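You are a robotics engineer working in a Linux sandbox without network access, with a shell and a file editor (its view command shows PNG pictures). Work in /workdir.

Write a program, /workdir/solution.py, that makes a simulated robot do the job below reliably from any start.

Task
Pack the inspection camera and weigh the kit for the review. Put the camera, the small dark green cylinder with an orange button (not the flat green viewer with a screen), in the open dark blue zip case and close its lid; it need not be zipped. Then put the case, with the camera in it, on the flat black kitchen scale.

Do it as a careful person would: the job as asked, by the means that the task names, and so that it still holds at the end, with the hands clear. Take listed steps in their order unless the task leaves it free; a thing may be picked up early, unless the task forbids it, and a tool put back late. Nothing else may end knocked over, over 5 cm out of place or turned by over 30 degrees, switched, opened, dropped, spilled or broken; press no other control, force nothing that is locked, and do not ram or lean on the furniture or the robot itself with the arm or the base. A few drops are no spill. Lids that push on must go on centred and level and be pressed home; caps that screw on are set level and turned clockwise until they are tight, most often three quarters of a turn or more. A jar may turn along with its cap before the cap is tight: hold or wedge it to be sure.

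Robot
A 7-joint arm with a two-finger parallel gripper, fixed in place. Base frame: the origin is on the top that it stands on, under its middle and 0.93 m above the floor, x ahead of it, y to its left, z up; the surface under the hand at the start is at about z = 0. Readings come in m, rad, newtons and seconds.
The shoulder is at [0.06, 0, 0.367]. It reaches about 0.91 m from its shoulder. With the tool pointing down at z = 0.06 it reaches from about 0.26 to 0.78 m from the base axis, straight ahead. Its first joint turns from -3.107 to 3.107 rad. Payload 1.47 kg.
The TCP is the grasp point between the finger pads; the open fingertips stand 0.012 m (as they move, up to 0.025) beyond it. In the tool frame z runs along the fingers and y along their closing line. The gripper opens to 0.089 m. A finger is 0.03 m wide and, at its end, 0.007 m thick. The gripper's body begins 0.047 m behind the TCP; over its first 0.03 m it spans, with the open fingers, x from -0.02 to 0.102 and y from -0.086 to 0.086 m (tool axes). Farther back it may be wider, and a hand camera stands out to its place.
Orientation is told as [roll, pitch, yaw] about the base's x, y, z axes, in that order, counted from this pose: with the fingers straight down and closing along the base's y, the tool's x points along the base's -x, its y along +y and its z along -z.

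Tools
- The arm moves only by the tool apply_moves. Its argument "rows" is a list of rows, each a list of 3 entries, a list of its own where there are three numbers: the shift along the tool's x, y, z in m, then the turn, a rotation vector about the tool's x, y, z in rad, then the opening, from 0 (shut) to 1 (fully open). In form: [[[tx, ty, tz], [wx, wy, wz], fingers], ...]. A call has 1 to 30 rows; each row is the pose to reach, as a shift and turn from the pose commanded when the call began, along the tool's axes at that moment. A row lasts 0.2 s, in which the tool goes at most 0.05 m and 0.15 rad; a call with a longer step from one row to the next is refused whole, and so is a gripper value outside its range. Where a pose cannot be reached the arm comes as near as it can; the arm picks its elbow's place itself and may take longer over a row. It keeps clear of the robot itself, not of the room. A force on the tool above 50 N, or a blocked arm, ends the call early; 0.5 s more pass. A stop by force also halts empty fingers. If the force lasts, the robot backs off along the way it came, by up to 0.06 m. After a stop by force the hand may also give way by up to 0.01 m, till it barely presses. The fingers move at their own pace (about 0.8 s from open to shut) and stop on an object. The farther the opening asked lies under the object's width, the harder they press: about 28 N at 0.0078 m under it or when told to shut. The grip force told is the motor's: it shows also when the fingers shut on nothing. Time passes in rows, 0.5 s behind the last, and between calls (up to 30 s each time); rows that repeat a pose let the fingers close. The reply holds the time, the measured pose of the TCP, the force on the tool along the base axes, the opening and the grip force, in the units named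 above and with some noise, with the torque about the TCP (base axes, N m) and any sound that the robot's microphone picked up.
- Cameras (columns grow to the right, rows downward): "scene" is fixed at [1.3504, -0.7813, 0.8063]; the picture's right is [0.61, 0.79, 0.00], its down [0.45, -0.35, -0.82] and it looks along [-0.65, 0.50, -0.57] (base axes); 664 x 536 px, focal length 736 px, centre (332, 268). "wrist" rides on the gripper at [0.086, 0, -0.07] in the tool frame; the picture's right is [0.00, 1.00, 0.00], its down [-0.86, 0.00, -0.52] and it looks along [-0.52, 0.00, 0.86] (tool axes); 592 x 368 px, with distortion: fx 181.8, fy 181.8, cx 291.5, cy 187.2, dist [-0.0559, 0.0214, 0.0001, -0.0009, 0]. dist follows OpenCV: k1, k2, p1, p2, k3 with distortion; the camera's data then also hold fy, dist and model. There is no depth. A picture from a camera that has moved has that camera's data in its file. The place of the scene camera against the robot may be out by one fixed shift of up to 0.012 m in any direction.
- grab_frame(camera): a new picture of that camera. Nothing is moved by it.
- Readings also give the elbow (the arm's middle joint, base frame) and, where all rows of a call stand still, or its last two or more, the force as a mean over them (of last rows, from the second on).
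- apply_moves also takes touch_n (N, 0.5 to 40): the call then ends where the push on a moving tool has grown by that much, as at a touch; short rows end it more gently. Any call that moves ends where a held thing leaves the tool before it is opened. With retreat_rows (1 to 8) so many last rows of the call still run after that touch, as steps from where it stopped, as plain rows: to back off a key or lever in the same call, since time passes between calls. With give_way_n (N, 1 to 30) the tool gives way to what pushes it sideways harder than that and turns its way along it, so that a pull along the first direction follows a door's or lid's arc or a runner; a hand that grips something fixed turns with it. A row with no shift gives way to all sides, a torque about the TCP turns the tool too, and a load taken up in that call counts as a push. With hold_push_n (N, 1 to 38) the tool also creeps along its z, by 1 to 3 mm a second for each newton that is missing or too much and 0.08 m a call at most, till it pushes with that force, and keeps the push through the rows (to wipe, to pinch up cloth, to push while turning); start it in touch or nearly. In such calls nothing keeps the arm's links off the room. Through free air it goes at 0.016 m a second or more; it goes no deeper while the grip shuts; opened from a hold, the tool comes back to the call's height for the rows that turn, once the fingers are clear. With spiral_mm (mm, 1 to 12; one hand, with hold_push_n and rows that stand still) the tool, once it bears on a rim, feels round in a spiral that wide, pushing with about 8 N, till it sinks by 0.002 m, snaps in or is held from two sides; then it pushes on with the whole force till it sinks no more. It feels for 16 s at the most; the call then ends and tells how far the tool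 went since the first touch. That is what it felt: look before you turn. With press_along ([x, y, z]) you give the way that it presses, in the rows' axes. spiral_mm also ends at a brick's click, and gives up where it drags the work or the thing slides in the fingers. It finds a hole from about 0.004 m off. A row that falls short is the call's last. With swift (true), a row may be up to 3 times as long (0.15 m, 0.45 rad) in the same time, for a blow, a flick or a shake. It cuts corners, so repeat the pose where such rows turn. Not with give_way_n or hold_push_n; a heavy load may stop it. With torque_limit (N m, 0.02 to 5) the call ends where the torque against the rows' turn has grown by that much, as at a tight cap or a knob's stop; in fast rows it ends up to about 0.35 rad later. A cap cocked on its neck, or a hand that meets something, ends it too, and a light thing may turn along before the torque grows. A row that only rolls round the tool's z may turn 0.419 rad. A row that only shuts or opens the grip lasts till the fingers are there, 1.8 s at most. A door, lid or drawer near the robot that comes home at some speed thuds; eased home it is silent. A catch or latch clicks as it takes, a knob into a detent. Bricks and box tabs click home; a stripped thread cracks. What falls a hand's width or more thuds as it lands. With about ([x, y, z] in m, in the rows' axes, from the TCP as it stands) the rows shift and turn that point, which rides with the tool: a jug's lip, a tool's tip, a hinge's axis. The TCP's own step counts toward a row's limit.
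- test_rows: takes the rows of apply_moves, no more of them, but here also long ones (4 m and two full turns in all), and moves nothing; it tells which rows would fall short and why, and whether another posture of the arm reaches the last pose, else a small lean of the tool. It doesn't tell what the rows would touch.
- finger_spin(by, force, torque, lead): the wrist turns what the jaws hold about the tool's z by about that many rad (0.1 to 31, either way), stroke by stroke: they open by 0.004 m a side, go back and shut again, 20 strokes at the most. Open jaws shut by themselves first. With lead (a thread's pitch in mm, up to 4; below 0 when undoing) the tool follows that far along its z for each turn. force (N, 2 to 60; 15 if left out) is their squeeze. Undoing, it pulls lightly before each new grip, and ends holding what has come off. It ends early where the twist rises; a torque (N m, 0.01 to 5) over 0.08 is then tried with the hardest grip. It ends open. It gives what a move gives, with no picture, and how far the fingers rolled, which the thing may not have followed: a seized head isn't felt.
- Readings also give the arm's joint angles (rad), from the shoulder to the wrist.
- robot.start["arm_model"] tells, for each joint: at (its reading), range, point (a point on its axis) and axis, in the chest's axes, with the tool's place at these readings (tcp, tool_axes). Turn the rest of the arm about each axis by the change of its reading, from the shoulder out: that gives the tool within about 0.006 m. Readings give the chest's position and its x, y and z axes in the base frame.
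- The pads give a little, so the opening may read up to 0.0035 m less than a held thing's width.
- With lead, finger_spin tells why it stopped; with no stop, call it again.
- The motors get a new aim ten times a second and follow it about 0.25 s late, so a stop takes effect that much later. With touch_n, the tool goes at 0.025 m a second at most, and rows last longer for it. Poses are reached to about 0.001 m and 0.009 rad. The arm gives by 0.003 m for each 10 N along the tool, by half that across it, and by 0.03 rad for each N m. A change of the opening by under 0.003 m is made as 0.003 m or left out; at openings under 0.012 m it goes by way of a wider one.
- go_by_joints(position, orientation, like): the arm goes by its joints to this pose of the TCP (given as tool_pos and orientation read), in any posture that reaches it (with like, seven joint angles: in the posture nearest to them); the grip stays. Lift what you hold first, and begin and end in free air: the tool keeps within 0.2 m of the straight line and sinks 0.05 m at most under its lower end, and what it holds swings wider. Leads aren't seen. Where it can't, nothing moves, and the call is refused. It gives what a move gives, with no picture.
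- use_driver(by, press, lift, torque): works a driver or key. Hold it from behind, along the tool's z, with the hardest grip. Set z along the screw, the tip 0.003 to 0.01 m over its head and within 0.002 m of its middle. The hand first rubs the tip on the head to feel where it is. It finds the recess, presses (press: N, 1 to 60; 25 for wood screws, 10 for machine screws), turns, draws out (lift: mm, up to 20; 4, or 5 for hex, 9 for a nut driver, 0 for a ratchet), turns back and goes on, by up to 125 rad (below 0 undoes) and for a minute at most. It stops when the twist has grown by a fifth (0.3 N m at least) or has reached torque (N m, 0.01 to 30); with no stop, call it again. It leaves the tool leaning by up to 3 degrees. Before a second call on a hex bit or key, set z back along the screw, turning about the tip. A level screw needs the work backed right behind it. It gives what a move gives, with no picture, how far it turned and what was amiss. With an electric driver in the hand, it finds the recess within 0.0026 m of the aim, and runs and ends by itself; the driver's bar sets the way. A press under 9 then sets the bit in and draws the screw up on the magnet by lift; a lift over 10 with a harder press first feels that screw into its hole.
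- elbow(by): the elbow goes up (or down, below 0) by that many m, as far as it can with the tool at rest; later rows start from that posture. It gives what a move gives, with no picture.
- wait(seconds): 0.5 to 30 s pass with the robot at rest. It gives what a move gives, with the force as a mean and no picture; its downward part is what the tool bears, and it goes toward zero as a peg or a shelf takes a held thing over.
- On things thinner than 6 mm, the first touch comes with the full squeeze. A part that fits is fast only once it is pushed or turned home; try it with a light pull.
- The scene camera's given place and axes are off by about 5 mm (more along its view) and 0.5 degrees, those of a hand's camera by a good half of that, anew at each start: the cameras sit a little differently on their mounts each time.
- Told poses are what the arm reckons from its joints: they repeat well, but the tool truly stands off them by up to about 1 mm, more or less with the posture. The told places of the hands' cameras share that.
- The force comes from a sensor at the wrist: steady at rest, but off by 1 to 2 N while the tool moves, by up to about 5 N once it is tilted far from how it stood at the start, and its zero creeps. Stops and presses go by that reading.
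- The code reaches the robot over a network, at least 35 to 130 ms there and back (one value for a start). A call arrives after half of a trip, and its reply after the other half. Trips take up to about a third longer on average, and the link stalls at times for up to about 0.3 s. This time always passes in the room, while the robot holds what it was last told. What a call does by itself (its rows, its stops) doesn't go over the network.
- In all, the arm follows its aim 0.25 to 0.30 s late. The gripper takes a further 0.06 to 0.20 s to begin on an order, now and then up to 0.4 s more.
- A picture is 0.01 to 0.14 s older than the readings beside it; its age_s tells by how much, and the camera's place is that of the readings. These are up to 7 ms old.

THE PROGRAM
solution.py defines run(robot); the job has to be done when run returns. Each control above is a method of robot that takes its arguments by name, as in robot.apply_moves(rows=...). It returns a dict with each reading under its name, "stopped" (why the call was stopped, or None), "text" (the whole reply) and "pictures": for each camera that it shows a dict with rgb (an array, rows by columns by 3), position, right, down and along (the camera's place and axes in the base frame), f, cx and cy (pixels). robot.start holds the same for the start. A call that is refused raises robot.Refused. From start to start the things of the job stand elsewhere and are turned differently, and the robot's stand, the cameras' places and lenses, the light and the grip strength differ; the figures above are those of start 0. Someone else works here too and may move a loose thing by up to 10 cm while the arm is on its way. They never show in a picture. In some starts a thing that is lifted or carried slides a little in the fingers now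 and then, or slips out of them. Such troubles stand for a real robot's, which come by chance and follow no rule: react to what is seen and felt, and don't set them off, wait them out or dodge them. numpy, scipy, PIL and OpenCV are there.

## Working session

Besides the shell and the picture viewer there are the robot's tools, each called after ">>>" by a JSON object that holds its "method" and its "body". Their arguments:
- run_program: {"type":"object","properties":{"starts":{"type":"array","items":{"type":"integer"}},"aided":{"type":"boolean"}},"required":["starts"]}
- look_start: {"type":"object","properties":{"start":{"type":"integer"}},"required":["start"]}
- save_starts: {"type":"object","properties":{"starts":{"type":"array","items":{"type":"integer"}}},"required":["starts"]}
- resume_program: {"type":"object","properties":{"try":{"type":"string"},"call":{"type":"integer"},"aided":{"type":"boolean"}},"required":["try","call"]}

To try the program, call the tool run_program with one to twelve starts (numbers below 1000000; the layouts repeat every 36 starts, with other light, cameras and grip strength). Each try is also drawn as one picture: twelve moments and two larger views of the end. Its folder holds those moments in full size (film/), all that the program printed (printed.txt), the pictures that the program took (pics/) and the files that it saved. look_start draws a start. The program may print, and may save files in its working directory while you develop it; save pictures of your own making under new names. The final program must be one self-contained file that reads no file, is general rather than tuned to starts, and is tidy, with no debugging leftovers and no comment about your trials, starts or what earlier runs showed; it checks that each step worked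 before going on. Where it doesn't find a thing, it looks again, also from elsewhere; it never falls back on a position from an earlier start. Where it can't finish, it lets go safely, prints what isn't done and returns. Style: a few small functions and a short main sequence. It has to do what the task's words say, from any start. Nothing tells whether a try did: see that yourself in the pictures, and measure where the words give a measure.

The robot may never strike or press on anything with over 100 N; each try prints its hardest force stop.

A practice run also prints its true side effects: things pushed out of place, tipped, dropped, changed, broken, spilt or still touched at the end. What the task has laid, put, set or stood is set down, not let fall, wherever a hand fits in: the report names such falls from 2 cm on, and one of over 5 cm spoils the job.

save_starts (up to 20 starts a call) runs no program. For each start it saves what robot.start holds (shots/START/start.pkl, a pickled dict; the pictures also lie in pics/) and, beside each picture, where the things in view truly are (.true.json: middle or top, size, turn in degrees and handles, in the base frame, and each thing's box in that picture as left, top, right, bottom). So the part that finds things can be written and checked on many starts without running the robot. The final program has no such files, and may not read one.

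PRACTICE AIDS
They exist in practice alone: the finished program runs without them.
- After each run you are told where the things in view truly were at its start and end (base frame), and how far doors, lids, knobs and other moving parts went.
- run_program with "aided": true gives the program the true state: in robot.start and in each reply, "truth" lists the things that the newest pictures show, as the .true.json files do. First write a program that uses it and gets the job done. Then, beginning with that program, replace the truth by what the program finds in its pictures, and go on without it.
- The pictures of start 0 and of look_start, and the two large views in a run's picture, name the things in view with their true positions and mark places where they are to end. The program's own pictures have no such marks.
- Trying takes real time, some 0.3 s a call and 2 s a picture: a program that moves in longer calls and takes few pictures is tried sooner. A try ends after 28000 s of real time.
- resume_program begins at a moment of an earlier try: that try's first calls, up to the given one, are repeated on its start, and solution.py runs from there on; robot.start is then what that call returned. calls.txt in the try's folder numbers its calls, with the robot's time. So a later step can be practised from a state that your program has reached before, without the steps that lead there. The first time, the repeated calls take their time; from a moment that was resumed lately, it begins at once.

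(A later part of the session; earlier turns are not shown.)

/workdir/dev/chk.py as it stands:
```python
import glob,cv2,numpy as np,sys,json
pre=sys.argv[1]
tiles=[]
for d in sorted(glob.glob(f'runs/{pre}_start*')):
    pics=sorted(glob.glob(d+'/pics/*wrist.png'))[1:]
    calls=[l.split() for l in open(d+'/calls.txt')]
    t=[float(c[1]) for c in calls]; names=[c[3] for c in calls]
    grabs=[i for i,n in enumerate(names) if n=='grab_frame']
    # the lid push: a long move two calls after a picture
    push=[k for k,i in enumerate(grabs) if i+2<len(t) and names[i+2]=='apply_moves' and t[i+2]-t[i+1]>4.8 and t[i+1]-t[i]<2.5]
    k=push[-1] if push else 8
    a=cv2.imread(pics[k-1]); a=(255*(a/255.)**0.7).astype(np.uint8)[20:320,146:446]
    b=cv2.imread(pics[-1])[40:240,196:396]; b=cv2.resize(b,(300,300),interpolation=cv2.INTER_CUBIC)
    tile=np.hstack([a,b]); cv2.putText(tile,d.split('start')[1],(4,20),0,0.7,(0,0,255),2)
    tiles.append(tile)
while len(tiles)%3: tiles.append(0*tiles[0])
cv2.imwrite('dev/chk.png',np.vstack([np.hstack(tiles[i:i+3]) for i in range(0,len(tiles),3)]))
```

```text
truly, parts that move: zip case lid turns from 0 (shut) to 178 (open) degrees: 115 at the start, -0 to 115 on the way, 0 at the end; viewer still button slides from 0 (shut) to 2 (open) mm: -0 at the start, -0 to -0 on the way, -0 at the end; viewer power button slides from 0 (shut) to 2 (open) mm: -0 at the start, -0 to -0 on the way, -0 at the end; camera power button slides from 0 (shut) to 2 (open) mm: -0 at the start, -0 to -0 on the way, -0 at the end; stick tip section slides from 0 (shut) to 218 (open) mm: 0 at the start, 0 to 0 on the way, 0 at the end; camera light button slides from 0 (shut) to 2 (open) mm: -0 at the start, -0 to -0 on the way, -0 at the end; camera box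 dust flap turns from 0 (shut) to 140 (open) degrees: 88.8 at the start, 88.8 to 88.8 on the way, 88.8 at the end; camera box inner flap turns from 0 (shut) to 150 (open) degrees: 93 at the start, 93 to 93 on the way, 93 at the end
The camera is in the shut case, and the case is on the scale.

start 239: the program ran to its end; ended at 161 s after 98 calls; force stops 0; side effects: none; picture: runs/039_start239/film.png
truly, at the start (base frame, m): inspection camera middle [0.395, 0.058, 0.013], turned -37.0 degrees; zip case middle [0.77, -0.068, 0.01], turned -40.0 degrees; zip case lid middle [0.713, -0.021, 0.052], turned to 115.0 degrees (shut 0.0, open 178.0); kitchen scale middle [0.704, -0.358, 0.009], turned -38.0 degrees; camera light button middle [0.395, 0.058, 0.026], slid to -0.0 (shut 0.0, open 0.002); camera power button middle [0.382, 0.068, 0.026], slid to -0.0 (shut 0.0, open 0.002); viewer power button middle [0.335, -0.041, 0.019], slid to -0.0 (shut 0.0, open 0.002); cradle lead middle [0.483, -0.146, 0.003]; viewer still button middle [0.315, -0.061, 0.019], slid to -0.0 (shut 0.0, open 0.002); lid pocket cord middle [0.687, -0.059, 0.054]; camera viewer middle [0.29, -0.014, 0.009], turned -50.0 degrees; lid pocket cord middle [0.695, -0.049, 0.054]; wrist cord middle [0.625, 0.017, 0.002]; cradle plug middle [0.474, -0.219, 0.011], turned 135.0 degrees; lid pocket cord middle [0.704, -0.039, 0.054]; charging cradle middle [0.58, -0.177, 0.014], turned -45.0 degrees
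truly, at the end (base frame, m): zip case lid middle [0.703, -0.357, 0.051], turned to 0.0 degrees (shut 0.0, open 178.0); kitchen scale middle [0.704, -0.358, 0.009], turned -38.0 degrees; power bank middle [0.527, -0.272, 0.011], turned 135.0 degrees; case zip middle [0.633, -0.379, 0.036], slid to 0.0 (shut 0.104, open 0.0); charging cradle middle [0.58, -0.177, 0.014], turned -45.0 degrees; cradle lead middle [0.483, -0.146, 0.003]; white charging lead middle [0.565, -0.451, 0.002]; quick start card middle [0.516, -0.474, 0.0], turned -45.0 degrees; kitchen scale tare button middle [0.7, -0.442, 0.019], slid to -0.0 (shut 0.0, open 0.002); small white plug middle [0.517, -0.486, 0.004], turned -119.0 degrees; big white plug middle [0.53, -0.495, 0.004], turned -131.0 degrees; camera box dust flap middle [0.845, -0.34, 0.092], turned to 88.8 degrees (shut 0.0, open 140.0); camera box inner flap middle [0.826, -0.327, 0.047], turned to 93.0 degrees (shut 0.0, open 150.0); user guide leaflet middle [0.802, -0.203, 0.001], its own corners [[0.716, -0.213, 0.0], [0.726, -0.223, 0.001], [0.83, -0.129, 0.001], [0.82, -0.119, 0.0]], 57% lying open; camera box end flap middle [0.843, -0.365, 0.048], turned to 90.0 degrees (shut 0.0, open 160.0); wrist cord middle [0.625, 0.017, 0.002]
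truly, parts that move: zip case lid turns from 0 (shut) to 178 (open) degrees: 115 at the start, -0 to 115 on the way, 0 at the end; camera light button slides from 0 (shut) to 2 (open) mm: -0 at the start, -0 to -0 on the way, -0 at the end; camera power button slides from 0 (shut) to 2 (open) mm: -0 at the start, -0 to -0 on the way, -0 at the end; viewer power button slides from 0 (shut) to 2 (open) mm: -0 at the start, -0 to -0 on the way, -0 at the end; viewer still button slides from 0 (shut) to 2 (open) mm: -0 at the start, -0 to -0 on the way, -0 at the end; stick tip section slides from 0 (shut) to 218 (open) mm: 0 at the start, 0 to 0 on the way, 0 at the end; stick first section slides from 0 (shut) to 218 (open) mm: 0 at the start, 0 to 0 on the way, 0 at the end; stick second section slides from 0 (shut) to 218 (open) mm: 0 at the start, 0 to 0 on the way, 0 at the end
The camera is in the shut case, and the case is on the scale.

start 242: the program ran to its end; ended at 203 s after 125 calls; force stops 0; side effects: none; picture: runs/039_start242/film.png
truly, at the start (base frame, m): inspection camera middle [0.36, 0.093, 0.013], turned -37.0 degrees; zip case middle [0.734, -0.033, 0.01], turned -40.0 degrees; zip case lid middle [0.678, 0.014, 0.052], turned to 115.0 degrees (shut 0.0, open 178.0); kitchen scale middle [0.68, -0.353, 0.009], turned -54.0 degrees; camera power button middle [0.346, 0.104, 0.026], slid to -0.0 (shut 0.0, open 0.002); camera light button middle [0.36, 0.093, 0.026], slid to -0.0 (shut 0.0, open 0.002); hook tip middle [0.226, 0.205, 0.03], turned -76.0 degrees; magnet tip middle [0.184, 0.226, 0.027], turned -72.0 degrees; mirror tip middle [0.163, 0.269, 0.022], turned -67.0 degrees; clear packing tray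 middle [0.262, 0.351, 0.007], turned -28.0 degrees; camera viewer middle [0.255, 0.021, 0.009], turned -50.0 degrees; steel parts dish middle [0.138, 0.117, 0.014], turned -45.0 degrees; viewer power button middle [0.3, -0.006, 0.019], slid to -0.0 (shut 0.0, open 0.002); viewer still button middle [0.279, -0.026, 0.019], slid to -0.0 (shut 0.0, open 0.002); long carton middle [0.251, 0.416, 0.015], turned 151.0 degrees; stick tip section middle [0.53, 0.251, 0.01], slid to 0.0 (shut 0.0, open 0.218)
truly, at the end (base frame, m): zip case lid middle [0.68, -0.352, 0.051], turned to 0.0 degrees (shut 0.0, open 178.0); kitchen scale middle [0.68, -0.353, 0.009], turned -54.0 degrees; case zip middle [0.607, -0.355, 0.036], slid to 0.0 (shut 0.104, open 0.0); power bank middle [0.492, -0.237, 0.011], turned 135.0 degrees; white charging lead middle [0.529, -0.416, 0.002]; charging cradle middle [0.544, -0.141, 0.014], turned -45.0 degrees; cradle plug middle [0.438, -0.183, 0.011], turned 135.0 degrees; kitchen scale tare button middle [0.653, -0.433, 0.019], slid to -0.0 (shut 0.0, open 0.002); quick start card middle [0.481, -0.438, 0.0], turned -45.0 degrees; small white plug middle [0.481, -0.451, 0.004], turned -119.0 degrees; big white plug middle [0.494, -0.459, 0.004], turned -131.0 degrees; camera box dust flap middle [0.81, -0.304, 0.092], turned to 88.8 degrees (shut 0.0, open 140.0); camera box inner flap middle [0.79, -0.291, 0.047], turned to 93.0 degrees (shut 0.0, open 150.0); cradle lead middle [0.448, -0.11, 0.003]; camera box end flap middle [0.807, -0.329, 0.048], turned to 90.0 degrees (shut 0.0, open 160.0); user guide leaflet middle [0.767, -0.167, 0.001], its own corners [[0.681, -0.177, 0.0], [0.691, -0.188, 0.001], [0.795, -0.094, 0.001], [0.785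, -0.083, 0.0]], 57% lying open
truly, parts that move: zip case lid turns from 0 (shut) to 178 (open) degrees: 115 at the start, -0 to 115.1 on the way, 0 at the end; camera power button slides from 0 (shut) to 2 (open) mm: -0 at the start, -0 to -0 on the way, -0 at the end; camera light button slides from 0 (shut) to 2 (open) mm: -0 at the start, -0 to -0 on the way, -0 at the end; viewer power button slides from 0 (shut) to 2 (open) mm: -0 at the start, -0 to -0 on the way, -0 at the end; viewer still button slides from 0 (shut) to 2 (open) mm: -0 at the start, -0 to -0 on the way, -0 at the end; stick tip section slides from 0 (shut) to 218 (open) mm: 0 at the start, 0 to 0 on the way, 0 at the end; camera box dust flap turns from 0 (shut) to 140 (open) degrees: 88.8 at the start, 88.8 to 88.8 on the way, 88.8 at the end; kitchen scale tare button slides from 0 (shut) to 2 (open) mm: -0 at the start, -0 to -0 on the way, -0 at the end
Trouble: the camera has moved.
The camera is in the shut case, and the case is on the scale.

start 245: the program ran to its end; ended at 162 s after 96 calls; force stops 0; side effects: none; picture: runs/039_start245/film.png
truly, at the start (base frame, m): inspection camera middle [0.395, 0.058, 0.013], turned -37.0 degrees; zip case middle [0.674, -0.115, 0.01], turned 53.0 degrees; zip case lid middle [0.629, -0.173, 0.052], turned to 114.8 degrees (shut 0.0, open 178.0); kitchen scale middle [0.673, -0.475, 0.009], turned -138.0 degrees; cradle plug middle [0.474, -0.219, 0.011], turned 135.0 degrees; power bank middle [0.527, -0.272, 0.011], turned 135.0 degrees; cradle lead middle [0.483, -0.146, 0.003]; viewer still button middle [0.315, -0.061, 0.019], slid to -0.0 (shut 0.0, open 0.002); viewer power button middle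 [0.335, -0.041, 0.019], slid to -0.0 (shut 0.0, open 0.002); charging cradle middle [0.58, -0.177, 0.014], turned -45.0 degrees; lid pocket cord middle [0.635, -0.172, 0.054]; lid pocket cord middle [0.648, -0.182, 0.054]; lid pocket cord middle [0.658, -0.19, 0.054]; lid pocket cord middle [0.669, -0.198, 0.054]; camera viewer middle [0.29, -0.014, 0.009], turned -50.0 degrees; quick start card middle [0.516, -0.474, 0.0], turned -45.0 degrees
truly, at the end (base frame, m): zip case middle [0.691, -0.47, 0.028], turned 72.0 degrees; zip case lid middle [0.691, -0.47, 0.051], turned to 0.0 degrees (shut 0.0, open 178.0); kitchen scale middle [0.673, -0.475, 0.009], turned -138.0 degrees; power bank middle [0.527, -0.272, 0.011], turned 135.0 degrees; kitchen scale tare button middle [0.591, -0.457, 0.019], slid to -0.0 (shut 0.0, open 0.002); white charging lead middle [0.565, -0.452, 0.004]; cradle plug middle [0.474, -0.219, 0.011], turned 135.0 degrees; quick start card middle [0.516, -0.474, 0.0], turned -45.0 degrees; small white plug middle [0.517, -0.486, 0.004], turned -132.0 degrees; big white plug middle [0.53, -0.495, 0.004], turned -110.0 degrees; charging cradle middle [0.58, -0.177, 0.014], turned -45.0 degrees; cradle lead middle [0.483, -0.146, 0.003]; case zip middle [0.758, -0.441, 0.036], slid to 0.0 (shut 0.104, open 0.0); camera box dust flap middle [0.845, -0.34, 0.092], turned to 88.8 degrees (shut 0.0, open 140.0); camera box inner flap middle [0.826, -0.327, 0.047], turned to 93.0 degrees (shut 0.0, open 150.0); camera box end flap middle [0.843, -0.365, 0.048], turned to 90.0 degrees (shut 0.0, open 160.0)
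truly, parts that move: zip case lid turns from 0 (shut) to 178 (open) degrees: 114.8 at the start, -0 to 114.8 on the way, 0 at the end; viewer still button slides from 0 (shut) to 2 (open) mm: -0 at the start, -0 to -0 on the way, -0 at the end; viewer power button slides from 0 (shut) to 2 (open) mm: -0 at the start, -0 to -0 on the way, -0 at the end; camera light button slides from 0 (shut) to 2 (open) mm: -0 at the start, -0 to -0 on the way, -0 at the end; camera power button slides from 0 (shut) to 2 (open) mm: -0 at the start, -0 to -0 on the way, -0 at the end; stick first section slides from 0 (shut) to 218 (open) mm: 0 at the start, 0 to 0 on the way, 0 at the end; stick second section slides from 0 (shut) to 218 (open) mm: 0 at the start, 0 to 0 on the way, 0 at the end; stick tip section slides from 0 (shut) to 218 (open) mm: 0 at the start, 0 to 0 on the way, 0 at the end
The camera is in the shut case, and the case is on the scale.

start 248: the program ran to its end; ended at 158 s after 100 calls; force stops 0; side effects: none; picture: runs/039_start248/film.png
truly, at the start (base frame, m): inspection camera middle [0.36, 0.093, 0.013], turned -37.0 degrees; zip case middle [0.734, -0.033, 0.01], turned -40.0 degrees; zip case lid middle [0.678, 0.014, 0.052], turned to 115.0 degrees (shut 0.0, open 178.0); kitchen scale middle [0.59, -0.376, 0.009], turned -47.0 degrees; camera light button middle [0.36, 0.093, 0.026], slid to -0.0 (shut 0.0, open 0.002); lid pocket cord middle [0.652, -0.024, 0.054]; lid pocket cord middle [0.66, -0.014, 0.054]; camera power button middle [0.346, 0.104, 0.026], slid to -0.0 (shut 0.0, open 0.002); lid pocket cord middle [0.668, -0.004, 0.054]; cradle lead middle [0.448, -0.11, 0.003]; lid pocket cord middle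 [0.678, 0.008, 0.054]; viewer power button middle [0.3, -0.006, 0.019], slid to -0.0 (shut 0.0, open 0.002); wrist cord middle [0.59, 0.052, 0.002]; charging cradle middle [0.544, -0.141, 0.014], turned -45.0 degrees; viewer still button middle [0.279, -0.026, 0.019], slid to -0.0 (shut 0.0, open 0.002); cradle plug middle [0.438, -0.183, 0.011], turned 135.0 degrees
truly, at the end (base frame, m): zip case lid middle [0.59, -0.375, 0.051], turned to 0.0 degrees (shut 0.0, open 178.0); kitchen scale middle [0.59, -0.376, 0.009], turned -47.0 degrees; case zip middle [0.517, -0.387, 0.036], slid to 0.0 (shut 0.104, open 0.0); white charging lead middle [0.526, -0.439, 0.026]; power bank middle [0.492, -0.237, 0.011], turned 135.0 degrees; kitchen scale tare button middle [0.573, -0.458, 0.019], slid to -0.0 (shut 0.0, open 0.002); quick start card middle [0.481, -0.438, 0.0], turned -45.0 degrees; small white plug middle [0.481, -0.451, 0.004], turned -5.0 degrees; big white plug middle [0.494, -0.459, 0.004], turned 6.0 degrees; cradle plug middle [0.438, -0.183, 0.011], turned 135.0 degrees; charging cradle middle [0.544, -0.141, 0.014], turned -45.0 degrees; camera box dust flap middle [0.81, -0.304, 0.092], turned to 88.8 degrees (shut 0.0, open 140.0); cradle lead middle [0.448, -0.11, 0.003]; camera box inner flap middle [0.79, -0.291, 0.047], turned to 93.0 degrees (shut 0.0, open 150.0); camera box end flap middle [0.807, -0.329, 0.048], turned to 90.0 degrees (shut 0.0, open 160.0); user guide leaflet middle [0.767, -0.167, 0.001], its own corners [[0.681, -0.177, 0.0], [0.691, -0.188, 0.001], [0.795, -0.094, 0.001], [0.785, -0.083, 0.0]], 57% lying open
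truly, parts that move: zip case lid turns from 0 (shut) to 178 (open) degrees: 115 at the start, -0 to 115 on the way, 0 at the end; camera light button slides from 0 (shut) to 2 (open) mm: -0 at the start, -0 to -0 on the way, -0 at the end; camera power button slides from 0 (shut) to 2 (open) mm: -0 at the start, -0 to -0 on the way, -0 at the end; viewer power button slides from 0 (shut) to 2 (open) mm: -0 at the start, -0 to -0 on the way, -0 at the end; viewer still button slides from 0 (shut) to 2 (open) mm: -0 at the start, -0 to -0 on the way, -0 at the end; stick tip section slides from 0 (shut) to 218 (open) mm: 0 at the start, 0 to 0 on the way, 0 at the end; stick first section slides from 0 (shut) to 218 (open) mm: 0 at the start, 0 to 0 on the way, 0 at the end; stick second section slides from 0 (shut) to 218 (open) mm: 0 at the start, 0 to 0 on the way, 0 at the end
The camera is in the shut case, and the case is on the scale.

start 251: the program ran to its end; ended at 187 s after 110 calls; force stops 0; side effects: none; picture: runs/039_start251/film.png
truly, at the start (base frame, m): inspection camera middle [0.395, 0.058, 0.013], turned -37.0 degrees; zip case middle [0.77, -0.068, 0.01], turned -40.0 degrees; zip case lid middle [0.713, -0.021, 0.052], turned to 115.0 degrees (shut 0.0, open 178.0); kitchen scale middle [0.723, -0.384, 0.009], turned 126.0 degrees; camera light button middle [0.395, 0.058, 0.026], slid to -0.0 (shut 0.0, open 0.002); camera power button middle [0.382, 0.068, 0.026], slid to -0.0 (shut 0.0, open 0.002); stick tip section middle [0.565, 0.215, 0.01], slid to 0.0 (shut 0.0, open 0.218); telescopic stick middle [0.588, 0.181, 0.01], turned 147.0 degrees; wrist cord middle [0.625, 0.017, 0.002]; viewer power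 button middle [0.335, -0.041, 0.019], slid to -0.0 (shut 0.0, open 0.002); hook tip middle [0.262, 0.17, 0.03], turned -76.0 degrees; camera viewer middle [0.29, -0.014, 0.009], turned -50.0 degrees; lid pocket cord middle [0.695, -0.049, 0.054]; lid pocket cord middle [0.704, -0.039, 0.054]; lid pocket cord middle [0.687, -0.059, 0.054]; viewer still button middle [0.315, -0.061, 0.019], slid to -0.0 (shut 0.0, open 0.002)
truly, at the end (base frame, m): zip case lid middle [0.724, -0.385, 0.051], turned to 0.0 degrees (shut 0.0, open 178.0); kitchen scale middle [0.723, -0.384, 0.009], turned 126.0 degrees; power bank middle [0.527, -0.272, 0.011], turned 135.0 degrees; case zip middle [0.651, -0.389, 0.036], slid to 0.0 (shut 0.104, open 0.0); charging cradle middle [0.58, -0.177, 0.014], turned -45.0 degrees; cradle lead middle [0.483, -0.146, 0.003]; white charging lead middle [0.565, -0.451, 0.002]; kitchen scale tare button middle [0.749, -0.304, 0.019], slid to -0.0 (shut 0.0, open 0.002); quick start card middle [0.516, -0.474, 0.0], turned -45.0 degrees; small white plug middle [0.517, -0.486, 0.004], turned -119.0 degrees; big white plug middle [0.53, -0.495, 0.004], turned -131.0 degrees; camera box dust flap middle [0.845, -0.34, 0.092], turned to 88.8 degrees (shut 0.0, open 140.0); camera box inner flap middle [0.826, -0.327, 0.047], turned to 93.0 degrees (shut 0.0, open 150.0); user guide leaflet middle [0.802, -0.203, 0.001], its own corners [[0.716, -0.213, 0.0], [0.726, -0.223, 0.001], [0.83, -0.129, 0.001], [0.82, -0.119, 0.0]], 57% lying open; camera box end flap middle [0.843, -0.365, 0.048], turned to 90.0 degrees (shut 0.0, open 160.0); wrist cord middle [0.625, 0.017, 0.002]
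truly, parts that move: zip case lid turns from 0 (shut) to 178 (open) degrees: 115 at the start, -0 to 115 on the way, 0 at the end; camera light button slides from 0 (shut) to 2 (open) mm: -0 at the start, -0 to -0 on the way, -0 at the end; camera power button slides from 0 (shut) to 2 (open) mm: -0 at the start, -0 to -0 on the way, -0 at the end; stick tip section slides from 0 (shut) to 218 (open) mm: 0 at the start, 0 to 0 on the way, 0 at the end; viewer power button slides from 0 (shut) to 2 (open) mm: -0 at the start, -0 to -0 on the way, -0 at the end; viewer still button slides from 0 (shut) to 2 (open) mm: -0 at the start, -0 to -0 on the way, -0 at the end; stick first section slides from 0 (shut) to 218 (open) mm: 0 at the start, 0 to 0 on the way, 0 at the end; stick second section slides from 0 (shut) to 218 (open) mm: 0 at the start, 0 to 0 on the way, 0 at the end
Trouble: the thing slipped out of the fingers.
The camera is in the shut case, and the case is on the scale.
```

```bash
cd /workdir; cmp solution.py dev/core.py && cmp solution.py runs/039_start251/solution.py && echo "solution.py is the tested file"; python3 dev/chk.py 039; sed -n 20,45p runs/039_start251/calls.txt | tr '\n' ';'
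```

```text
solution.py is the tested file
20 41.6 s go_by_joints;21 42.8 s apply_moves;22 42.9 s grab_frame;23 44.2 s apply_moves;24 44.3 s grab_frame;25 46.6 s apply_moves;26 47.9 s apply_moves;27 49.5 s apply_moves;28 50.6 s apply_moves;29 54.6 s apply_moves;30 55.9 s apply_moves;31 57.4 s apply_moves;32 58.5 s apply_moves;33 60.4 s apply_moves;34 62.0 s apply_moves;35 64.3 s apply_moves;36 66.1 s apply_moves;37 67.4 s go_by_joints;38 68.6 s apply_moves;39 68.7 s grab_frame;40 70.0 s apply_moves;41 73.6 s go_by_joints;42 74.9 s apply_moves;43 75.0 s grab_frame;44 76.2 s apply_moves;45 78.9 s go_by_joints;
```

View /workdir/dev/chk.png

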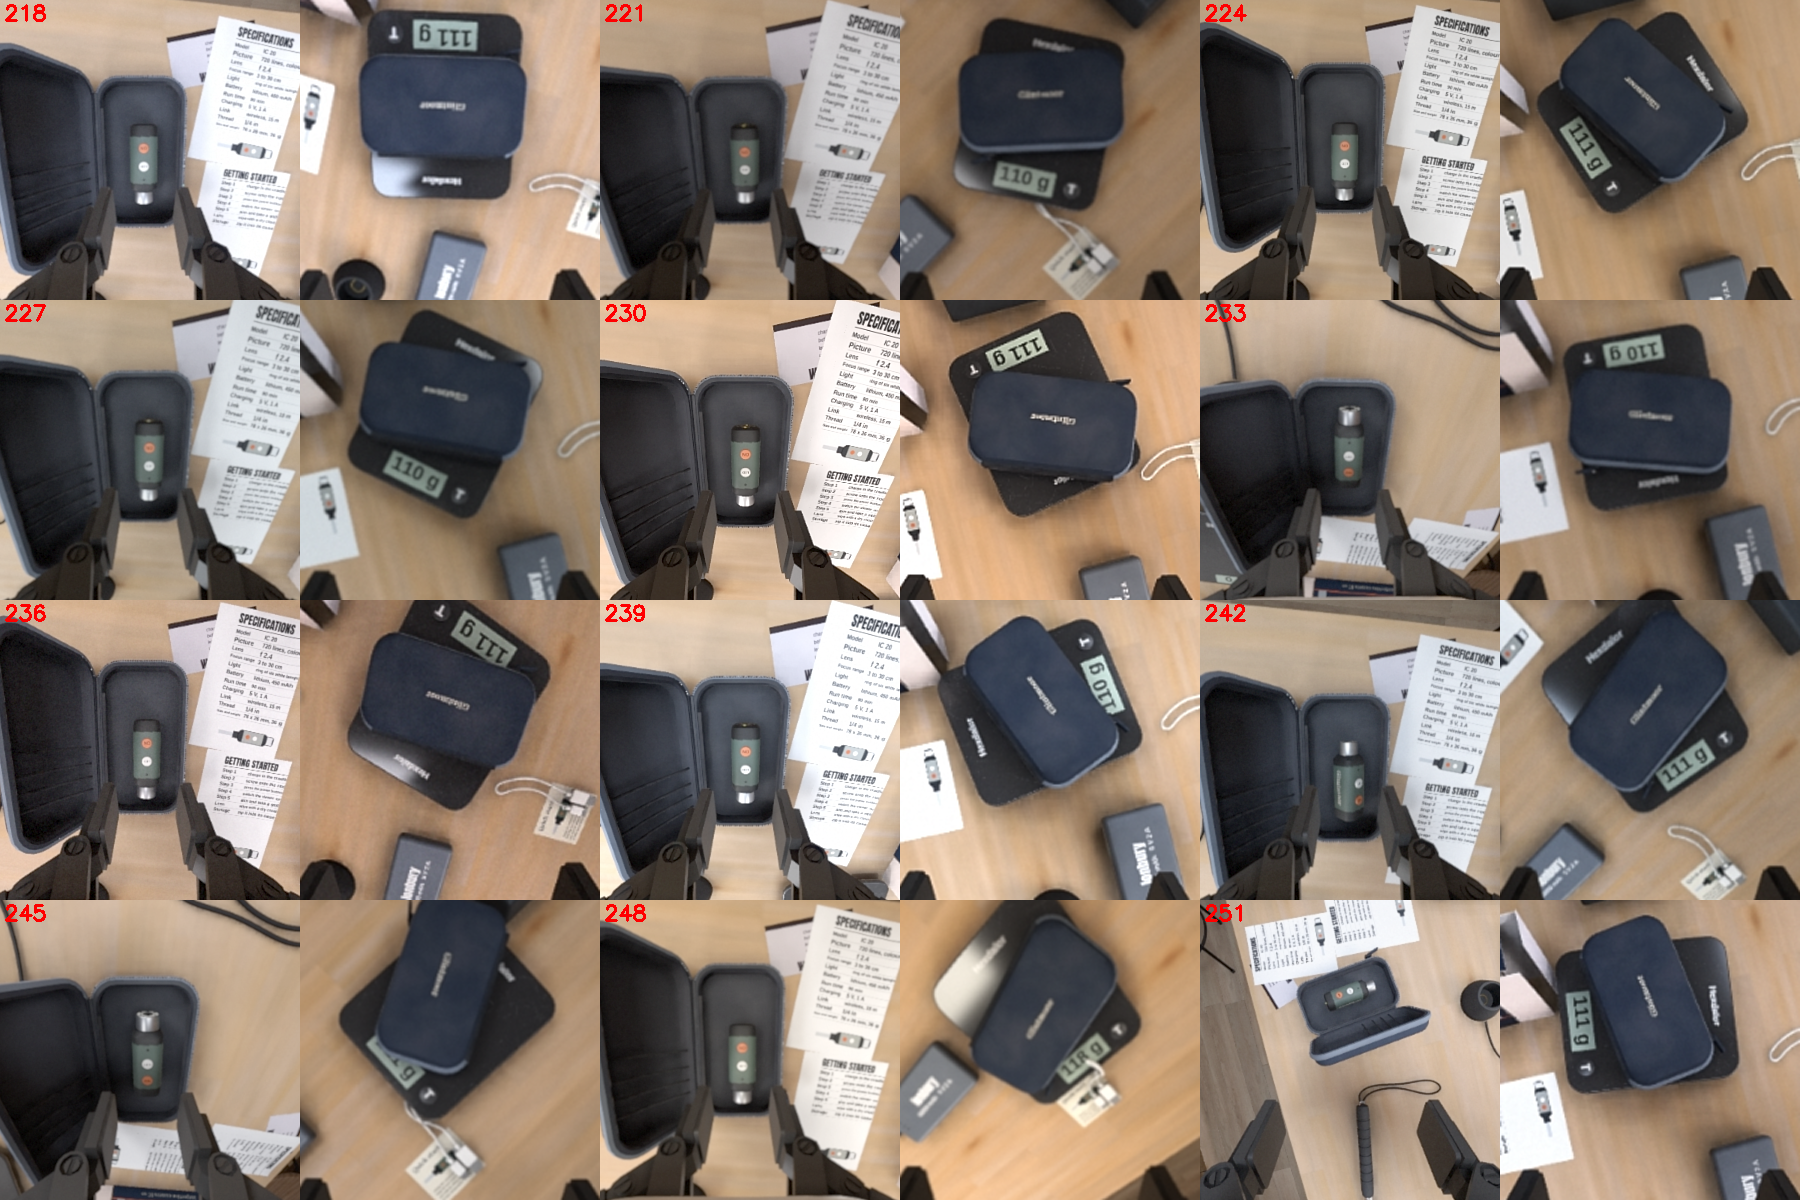

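View /workdir/runs/039_start251/film.png

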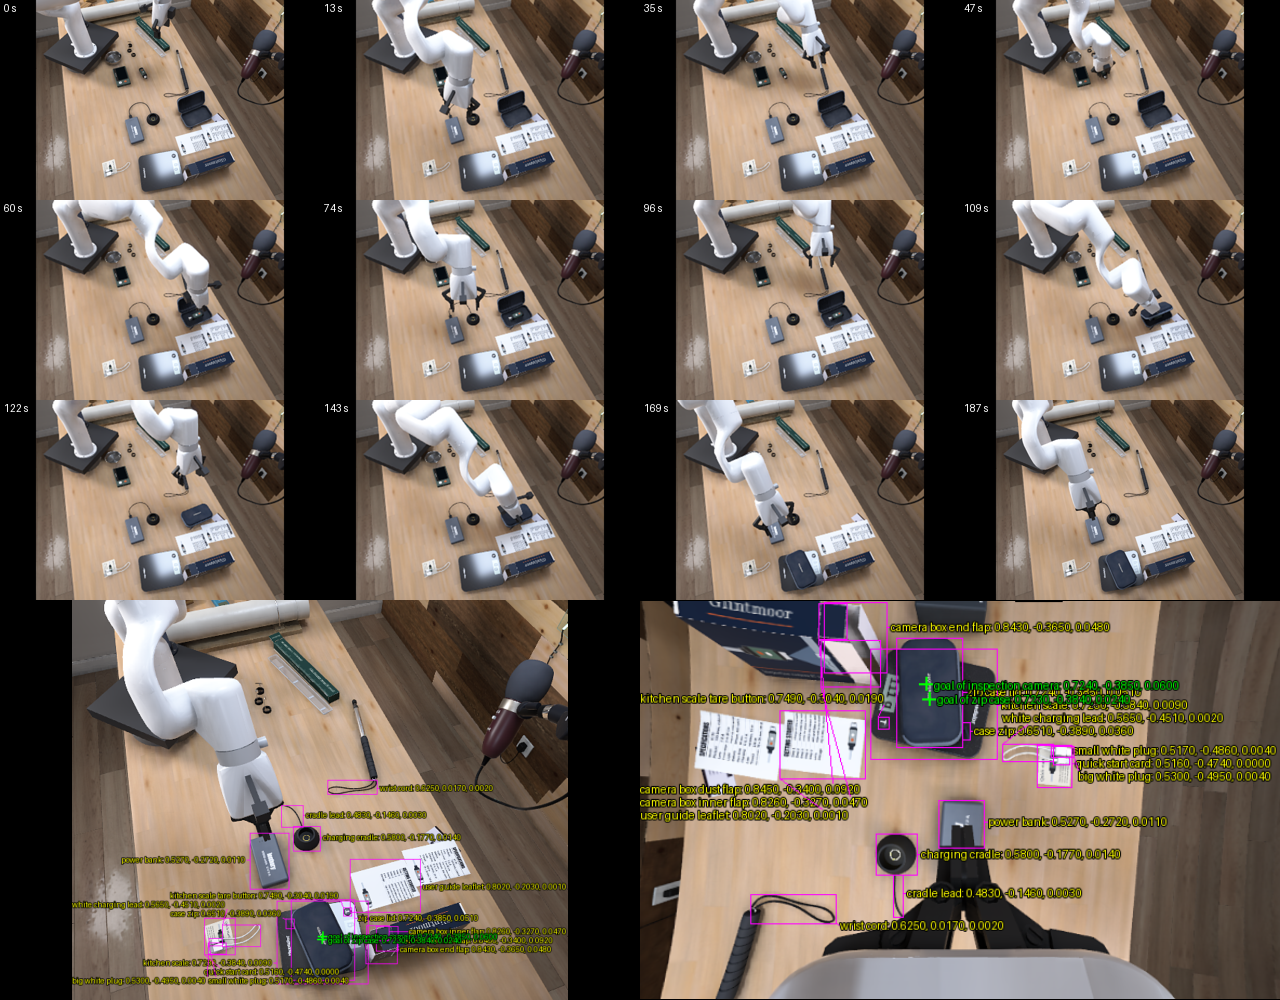

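>>> {"method": "run_program", "body": {"starts": [253,256,258,261,262,265,267,271,273,277,280,283]}}

```text
start 253: the program ran to its end; ended at 165 s after 100 calls; force stops 0; side effects: none; picture: runs/040_start253/film.png
truly, at the start (base frame, m): inspection camera middle [0.395, 0.058, 0.013], turned -37.0 degrees; zip case middle [0.77, -0.068, 0.01], turned -40.0 degrees; zip case lid middle [0.713, -0.021, 0.052], turned to 115.0 degrees (shut 0.0, open 178.0); kitchen scale middle [0.685, -0.388, 0.009], turned -71.0 degrees; cradle plug middle [0.474, -0.219, 0.011], turned 135.0 degrees; viewer still button middle [0.315, -0.062, 0.019], slid to -0.0 (shut 0.0, open 0.002); power bank middle [0.527, -0.272, 0.011], turned 135.0 degrees; cradle lead middle [0.483, -0.146, 0.003]; viewer power button middle [0.335, -0.041, 0.019], slid to -0.0 (shut 0.0, open 0.002); camera viewer middle [0.29, -0.014, 0.009], turned -50.0 degrees; charging cradle middle [0.58, -0.177, 0.014], turned -45.0 degrees; quick start card middle [0.516, -0.474, 0.0], turned -45.0 degrees; small white plug middle [0.517, -0.486, 0.004], turned -118.0 degrees; white charging lead middle [0.564, -0.452, 0.002]; big white plug middle [0.529, -0.495, 0.004], turned -130.0 degrees
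truly, at the end (base frame, m): zip case middle [0.687, -0.389, 0.028], turned -147.0 degrees; zip case lid middle [0.687, -0.389, 0.051], turned to 0.0 degrees (shut 0.0, open 178.0); kitchen scale middle [0.685, -0.388, 0.009], turned -71.0 degrees; case zip middle [0.616, -0.37, 0.036], slid to 0.0 (shut 0.104, open 0.0); power bank middle [0.527, -0.272, 0.011], turned 135.0 degrees; cradle plug middle [0.474, -0.219, 0.011], turned 135.0 degrees; charging cradle middle [0.58, -0.177, 0.014], turned -45.0 degrees; white charging lead middle [0.564, -0.452, 0.002]; kitchen scale tare button middle [0.636, -0.456, 0.019], slid to -0.0 (shut 0.0, open 0.002); cradle lead middle [0.483, -0.146, 0.003]; quick start card middle [0.516, -0.474, 0.0], turned -45.0 degrees; small white plug middle [0.517, -0.486, 0.004], turned -118.0 degrees; big white plug middle [0.529, -0.495, 0.004], turned -130.0 degrees; camera box dust flap middle [0.845, -0.34, 0.092], turned to 88.8 degrees (shut 0.0, open 140.0); camera box inner flap middle [0.826, -0.327, 0.047], turned to 93.0 degrees (shut 0.0, open 150.0); camera box end flap middle [0.843, -0.365, 0.048], turned to 90.0 degrees (shut 0.0, open 160.0)
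truly, parts that move: zip case lid turns from 0 (shut) to 178 (open) degrees: 115 at the start, -0 to 115 on the way, 0 at the end; viewer still button slides from 0 (shut) to 2 (open) mm: -0 at the start, -0 to -0 on the way, -0 at the end; viewer power button slides from 0 (shut) to 2 (open) mm: -0 at the start, -0 to -0 on the way, -0 at the end; stick tip section slides from 0 (shut) to 218 (open) mm: 0 at the start, 0 to 0 on the way, 0 at the end; camera light button slides from 0 (shut) to 2 (open) mm: -0 at the start, -0 to -0 on the way, -0 at the end; camera power button slides from 0 (shut) to 2 (open) mm: -0 at the start, -0 to -0 on the way, -0 at the end; stick first section slides from 0 (shut) to 218 (open) mm: 0 at the start, 0 to 0 on the way, 0 at the end; stick second section slides from 0 (shut) to 218 (open) mm: 0 at the start, 0 to 0 on the way, 0 at the end
The camera is in the shut case, and the case is on the scale.

start 256: the program ran to its end; ended at 206 s after 128 calls; force stops 0; side effects: none; picture: runs/040_start256/film.png
truly, at the start (base frame, m): inspection camera middle [0.395, 0.058, 0.013], turned -37.0 degrees; zip case middle [0.77, -0.068, 0.01], turned -40.0 degrees; zip case lid middle [0.713, -0.021, 0.052], turned to 115.0 degrees (shut 0.0, open 178.0); kitchen scale middle [0.684, -0.414, 0.009], turned -162.0 degrees; lid pocket cord middle [0.687, -0.06, 0.054]; cradle lead middle [0.483, -0.146, 0.003]; lid pocket cord middle [0.695, -0.05, 0.054]; lid pocket cord middle [0.704, -0.04, 0.054]; charging cradle middle [0.58, -0.177, 0.014], turned -45.0 degrees; lid pocket cord middle [0.714, -0.027, 0.054]; wrist cord middle [0.625, 0.017, 0.002]; cradle plug middle [0.474, -0.219, 0.011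], turned 135.0 degrees; camera light button middle [0.395, 0.058, 0.026], slid to -0.0 (shut 0.0, open 0.002); viewer power button middle [0.335, -0.041, 0.019], slid to -0.0 (shut 0.0, open 0.002); camera power button middle [0.382, 0.068, 0.026], slid to -0.0 (shut 0.0, open 0.002); power bank middle [0.527, -0.272, 0.011], turned 135.0 degrees
truly, at the end (base frame, m): zip case middle [0.682, -0.414, 0.028], turned -72.0 degrees; zip case lid middle [0.682, -0.414, 0.051], turned to 0.0 degrees (shut 0.0, open 178.0); kitchen scale middle [0.684, -0.414, 0.009], turned -162.0 degrees; power bank middle [0.527, -0.272, 0.011], turned 135.0 degrees; kitchen scale tare button middle [0.616, -0.363, 0.019], slid to -0.0 (shut 0.0, open 0.002); cradle plug middle [0.474, -0.219, 0.011], turned 135.0 degrees; white charging lead middle [0.564, -0.451, 0.002]; charging cradle middle [0.58, -0.177, 0.014], turned -45.0 degrees; case zip middle [0.645, -0.477, 0.036], slid to 0.0 (shut 0.104, open 0.0); quick start card middle [0.516, -0.474, 0.0], turned -45.0 degrees; small white plug middle [0.517, -0.486, 0.004], turned -117.0 degrees; big white plug middle [0.529, -0.495, 0.004], turned -130.0 degrees; cradle lead middle [0.483, -0.146, 0.003]; camera box dust flap middle [0.845, -0.34, 0.092], turned to 88.8 degrees (shut 0.0, open 140.0); camera box inner flap middle [0.826, -0.327, 0.047], turned to 93.0 degrees (shut 0.0, open 150.0); camera box end flap middle [0.843, -0.365, 0.048], turned to 90.0 degrees (shut 0.0, open 160.0)
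truly, parts that move: zip case lid turns from 0 (shut) to 178 (open) degrees: 115 at the start, -0 to 115 on the way, 0 at the end; camera light button slides from 0 (shut) to 2 (open) mm: -0 at the start, -0 to -0 on the way, -0 at the end; viewer power button slides from 0 (shut) to 2 (open) mm: -0 at the start, -0 to -0 on the way, -0 at the end; camera power button slides from 0 (shut) to 2 (open) mm: -0 at the start, -0 to -0 on the way, -0 at the end; viewer still button slides from 0 (shut) to 2 (open) mm: -0 at the start, -0 to -0 on the way, -0 at the end; stick first section slides from 0 (shut) to 218 (open) mm: 0 at the start, 0 to 0 on the way, 0 at the end; stick second section slides from 0 (shut) to 218 (open) mm: 0 at the start, 0 to 0 on the way, 0 at the end; stick third section slides from 0 (shut) to 218 (open) mm: 0 at the start, 0 to 0 on the way, 0 at the end
Trouble: the case is sliding in the fingers.
The camera is in the shut case, and the case is on the scale.

start 258: the program ran to its end; ended at 145 s after 96 calls; force stops 0; side effects: none; picture: runs/040_start258/film.png
truly, at the start (base frame, m): inspection camera middle [0.36, 0.093, 0.013], turned -37.0 degrees; zip case middle [0.669, -0.029, 0.01], turned -140.0 degrees; zip case lid middle [0.725, 0.019, 0.052], turned to 115.0 degrees (shut 0.0, open 178.0); kitchen scale middle [0.648, -0.343, 0.009], turned 129.0 degrees; camera light button middle [0.36, 0.093, 0.026], slid to -0.0 (shut 0.0, open 0.002); camera power button middle [0.346, 0.104, 0.026], slid to -0.0 (shut 0.0, open 0.002); case zip middle [0.596, -0.018, 0.018], slid to 0.0 (shut 0.104, open 0.0); wrist cord middle [0.59, 0.052, 0.002]; viewer power button middle [0.3, -0.006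, 0.019], slid to -0.0 (shut 0.0, open 0.002); lid pocket cord middle [0.692, 0.051, 0.054]; cradle lead middle [0.448, -0.11, 0.003]; telescopic stick middle [0.553, 0.216, 0.01], turned 147.0 degrees; lid pocket cord middle [0.7, 0.041, 0.054]; viewer still button middle [0.279, -0.026, 0.019], slid to -0.0 (shut 0.0, open 0.002); lid pocket cord middle [0.709, 0.031, 0.054]; stick tip section middle [0.53, 0.251, 0.01], slid to 0.0 (shut 0.0, open 0.218)
truly, at the end (base frame, m): zip case lid middle [0.652, -0.347, 0.051], turned to 0.0 degrees (shut 0.0, open 178.0); kitchen scale middle [0.648, -0.343, 0.009], turned 129.0 degrees; case zip middle [0.579, -0.335, 0.036], slid to 0.0 (shut 0.104, open 0.0); power bank middle [0.492, -0.237, 0.011], turned 135.0 degrees; kitchen scale tare button middle [0.671, -0.262, 0.019], slid to -0.0 (shut 0.0, open 0.002); white charging lead middle [0.531, -0.417, 0.002]; cradle plug middle [0.438, -0.183, 0.011], turned 135.0 degrees; charging cradle middle [0.544, -0.141, 0.014], turned -45.0 degrees; quick start card middle [0.481, -0.438, 0.0], turned -45.0 degrees; small white plug middle [0.481, -0.451, 0.004], turned -139.0 degrees; big white plug middle [0.494, -0.459, 0.004], turned -140.0 degrees; camera box dust flap middle [0.81, -0.304, 0.092], turned to 88.8 degrees (shut 0.0, open 140.0); camera box inner flap middle [0.79, -0.291, 0.047], turned to 93.0 degrees (shut 0.0, open 150.0); cradle lead middle [0.448, -0.11, 0.003]; camera box end flap middle [0.807, -0.329, 0.048], turned to 90.0 degrees (shut 0.0, open 160.0); user guide leaflet middle [0.767, -0.167, 0.001], its own corners [[0.681, -0.177, 0.0], [0.691, -0.188, 0.001], [0.795, -0.094, 0.001], [0.785, -0.083, 0.0]], 57% lying open
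truly, parts that move: zip case lid turns from 0 (shut) to 178 (open) degrees: 115 at the start, -0 to 115 on the way, 0 at the end; camera light button slides from 0 (shut) to 2 (open) mm: -0 at the start, -0 to -0 on the way, -0 at the end; camera power button slides from 0 (shut) to 2 (open) mm: -0 at the start, -0 to -0 on the way, -0 at the end; case zip slides from 104 (shut) to 0 (open) mm: 0 at the start, 0 to 0 on the way, 0 at the end; viewer power button slides from 0 (shut) to 2 (open) mm: -0 at the start, -0 to -0 on the way, -0 at the end; viewer still button slides from 0 (shut) to 2 (open) mm: -0 at the start, -0 to -0 on the way, -0 at the end; stick tip section slides from 0 (shut) to 218 (open) mm: 0 at the start, 0 to 0 on the way, 0 at the end; kitchen scale tare button slides from 0 (shut) to 2 (open) mm: -0 at the start, -0 to -0 on the way, -0 at the end
The camera is in the shut case, and the case is on the scale.

start 261: the program ran to its end; ended at 173 s after 100 calls; force stops 0; side effects: none; picture: runs/040_start261/film.png
truly, at the start (base frame, m): inspection camera middle [0.395, 0.058, 0.013], turned -37.0 degrees; zip case middle [0.77, -0.068, 0.01], turned -40.0 degrees; zip case lid middle [0.713, -0.021, 0.052], turned to 115.0 degrees (shut 0.0, open 178.0); kitchen scale middle [0.714, -0.438, 0.009], turned -136.0 degrees; viewer still button middle [0.315, -0.061, 0.019], slid to -0.0 (shut 0.0, open 0.002); viewer power button middle [0.335, -0.041, 0.019], slid to -0.0 (shut 0.0, open 0.002); cradle plug middle [0.474, -0.219, 0.011], turned 135.0 degrees; cradle lead middle [0.483, -0.146, 0.003]; camera viewer middle [0.29, -0.014, 0.009], turned -50.0 degrees; power bank middle [0.527, -0.272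, 0.011], turned 135.0 degrees; charging cradle middle [0.58, -0.177, 0.014], turned -45.0 degrees; steel parts dish middle [0.173, 0.081, 0.014], turned -45.0 degrees
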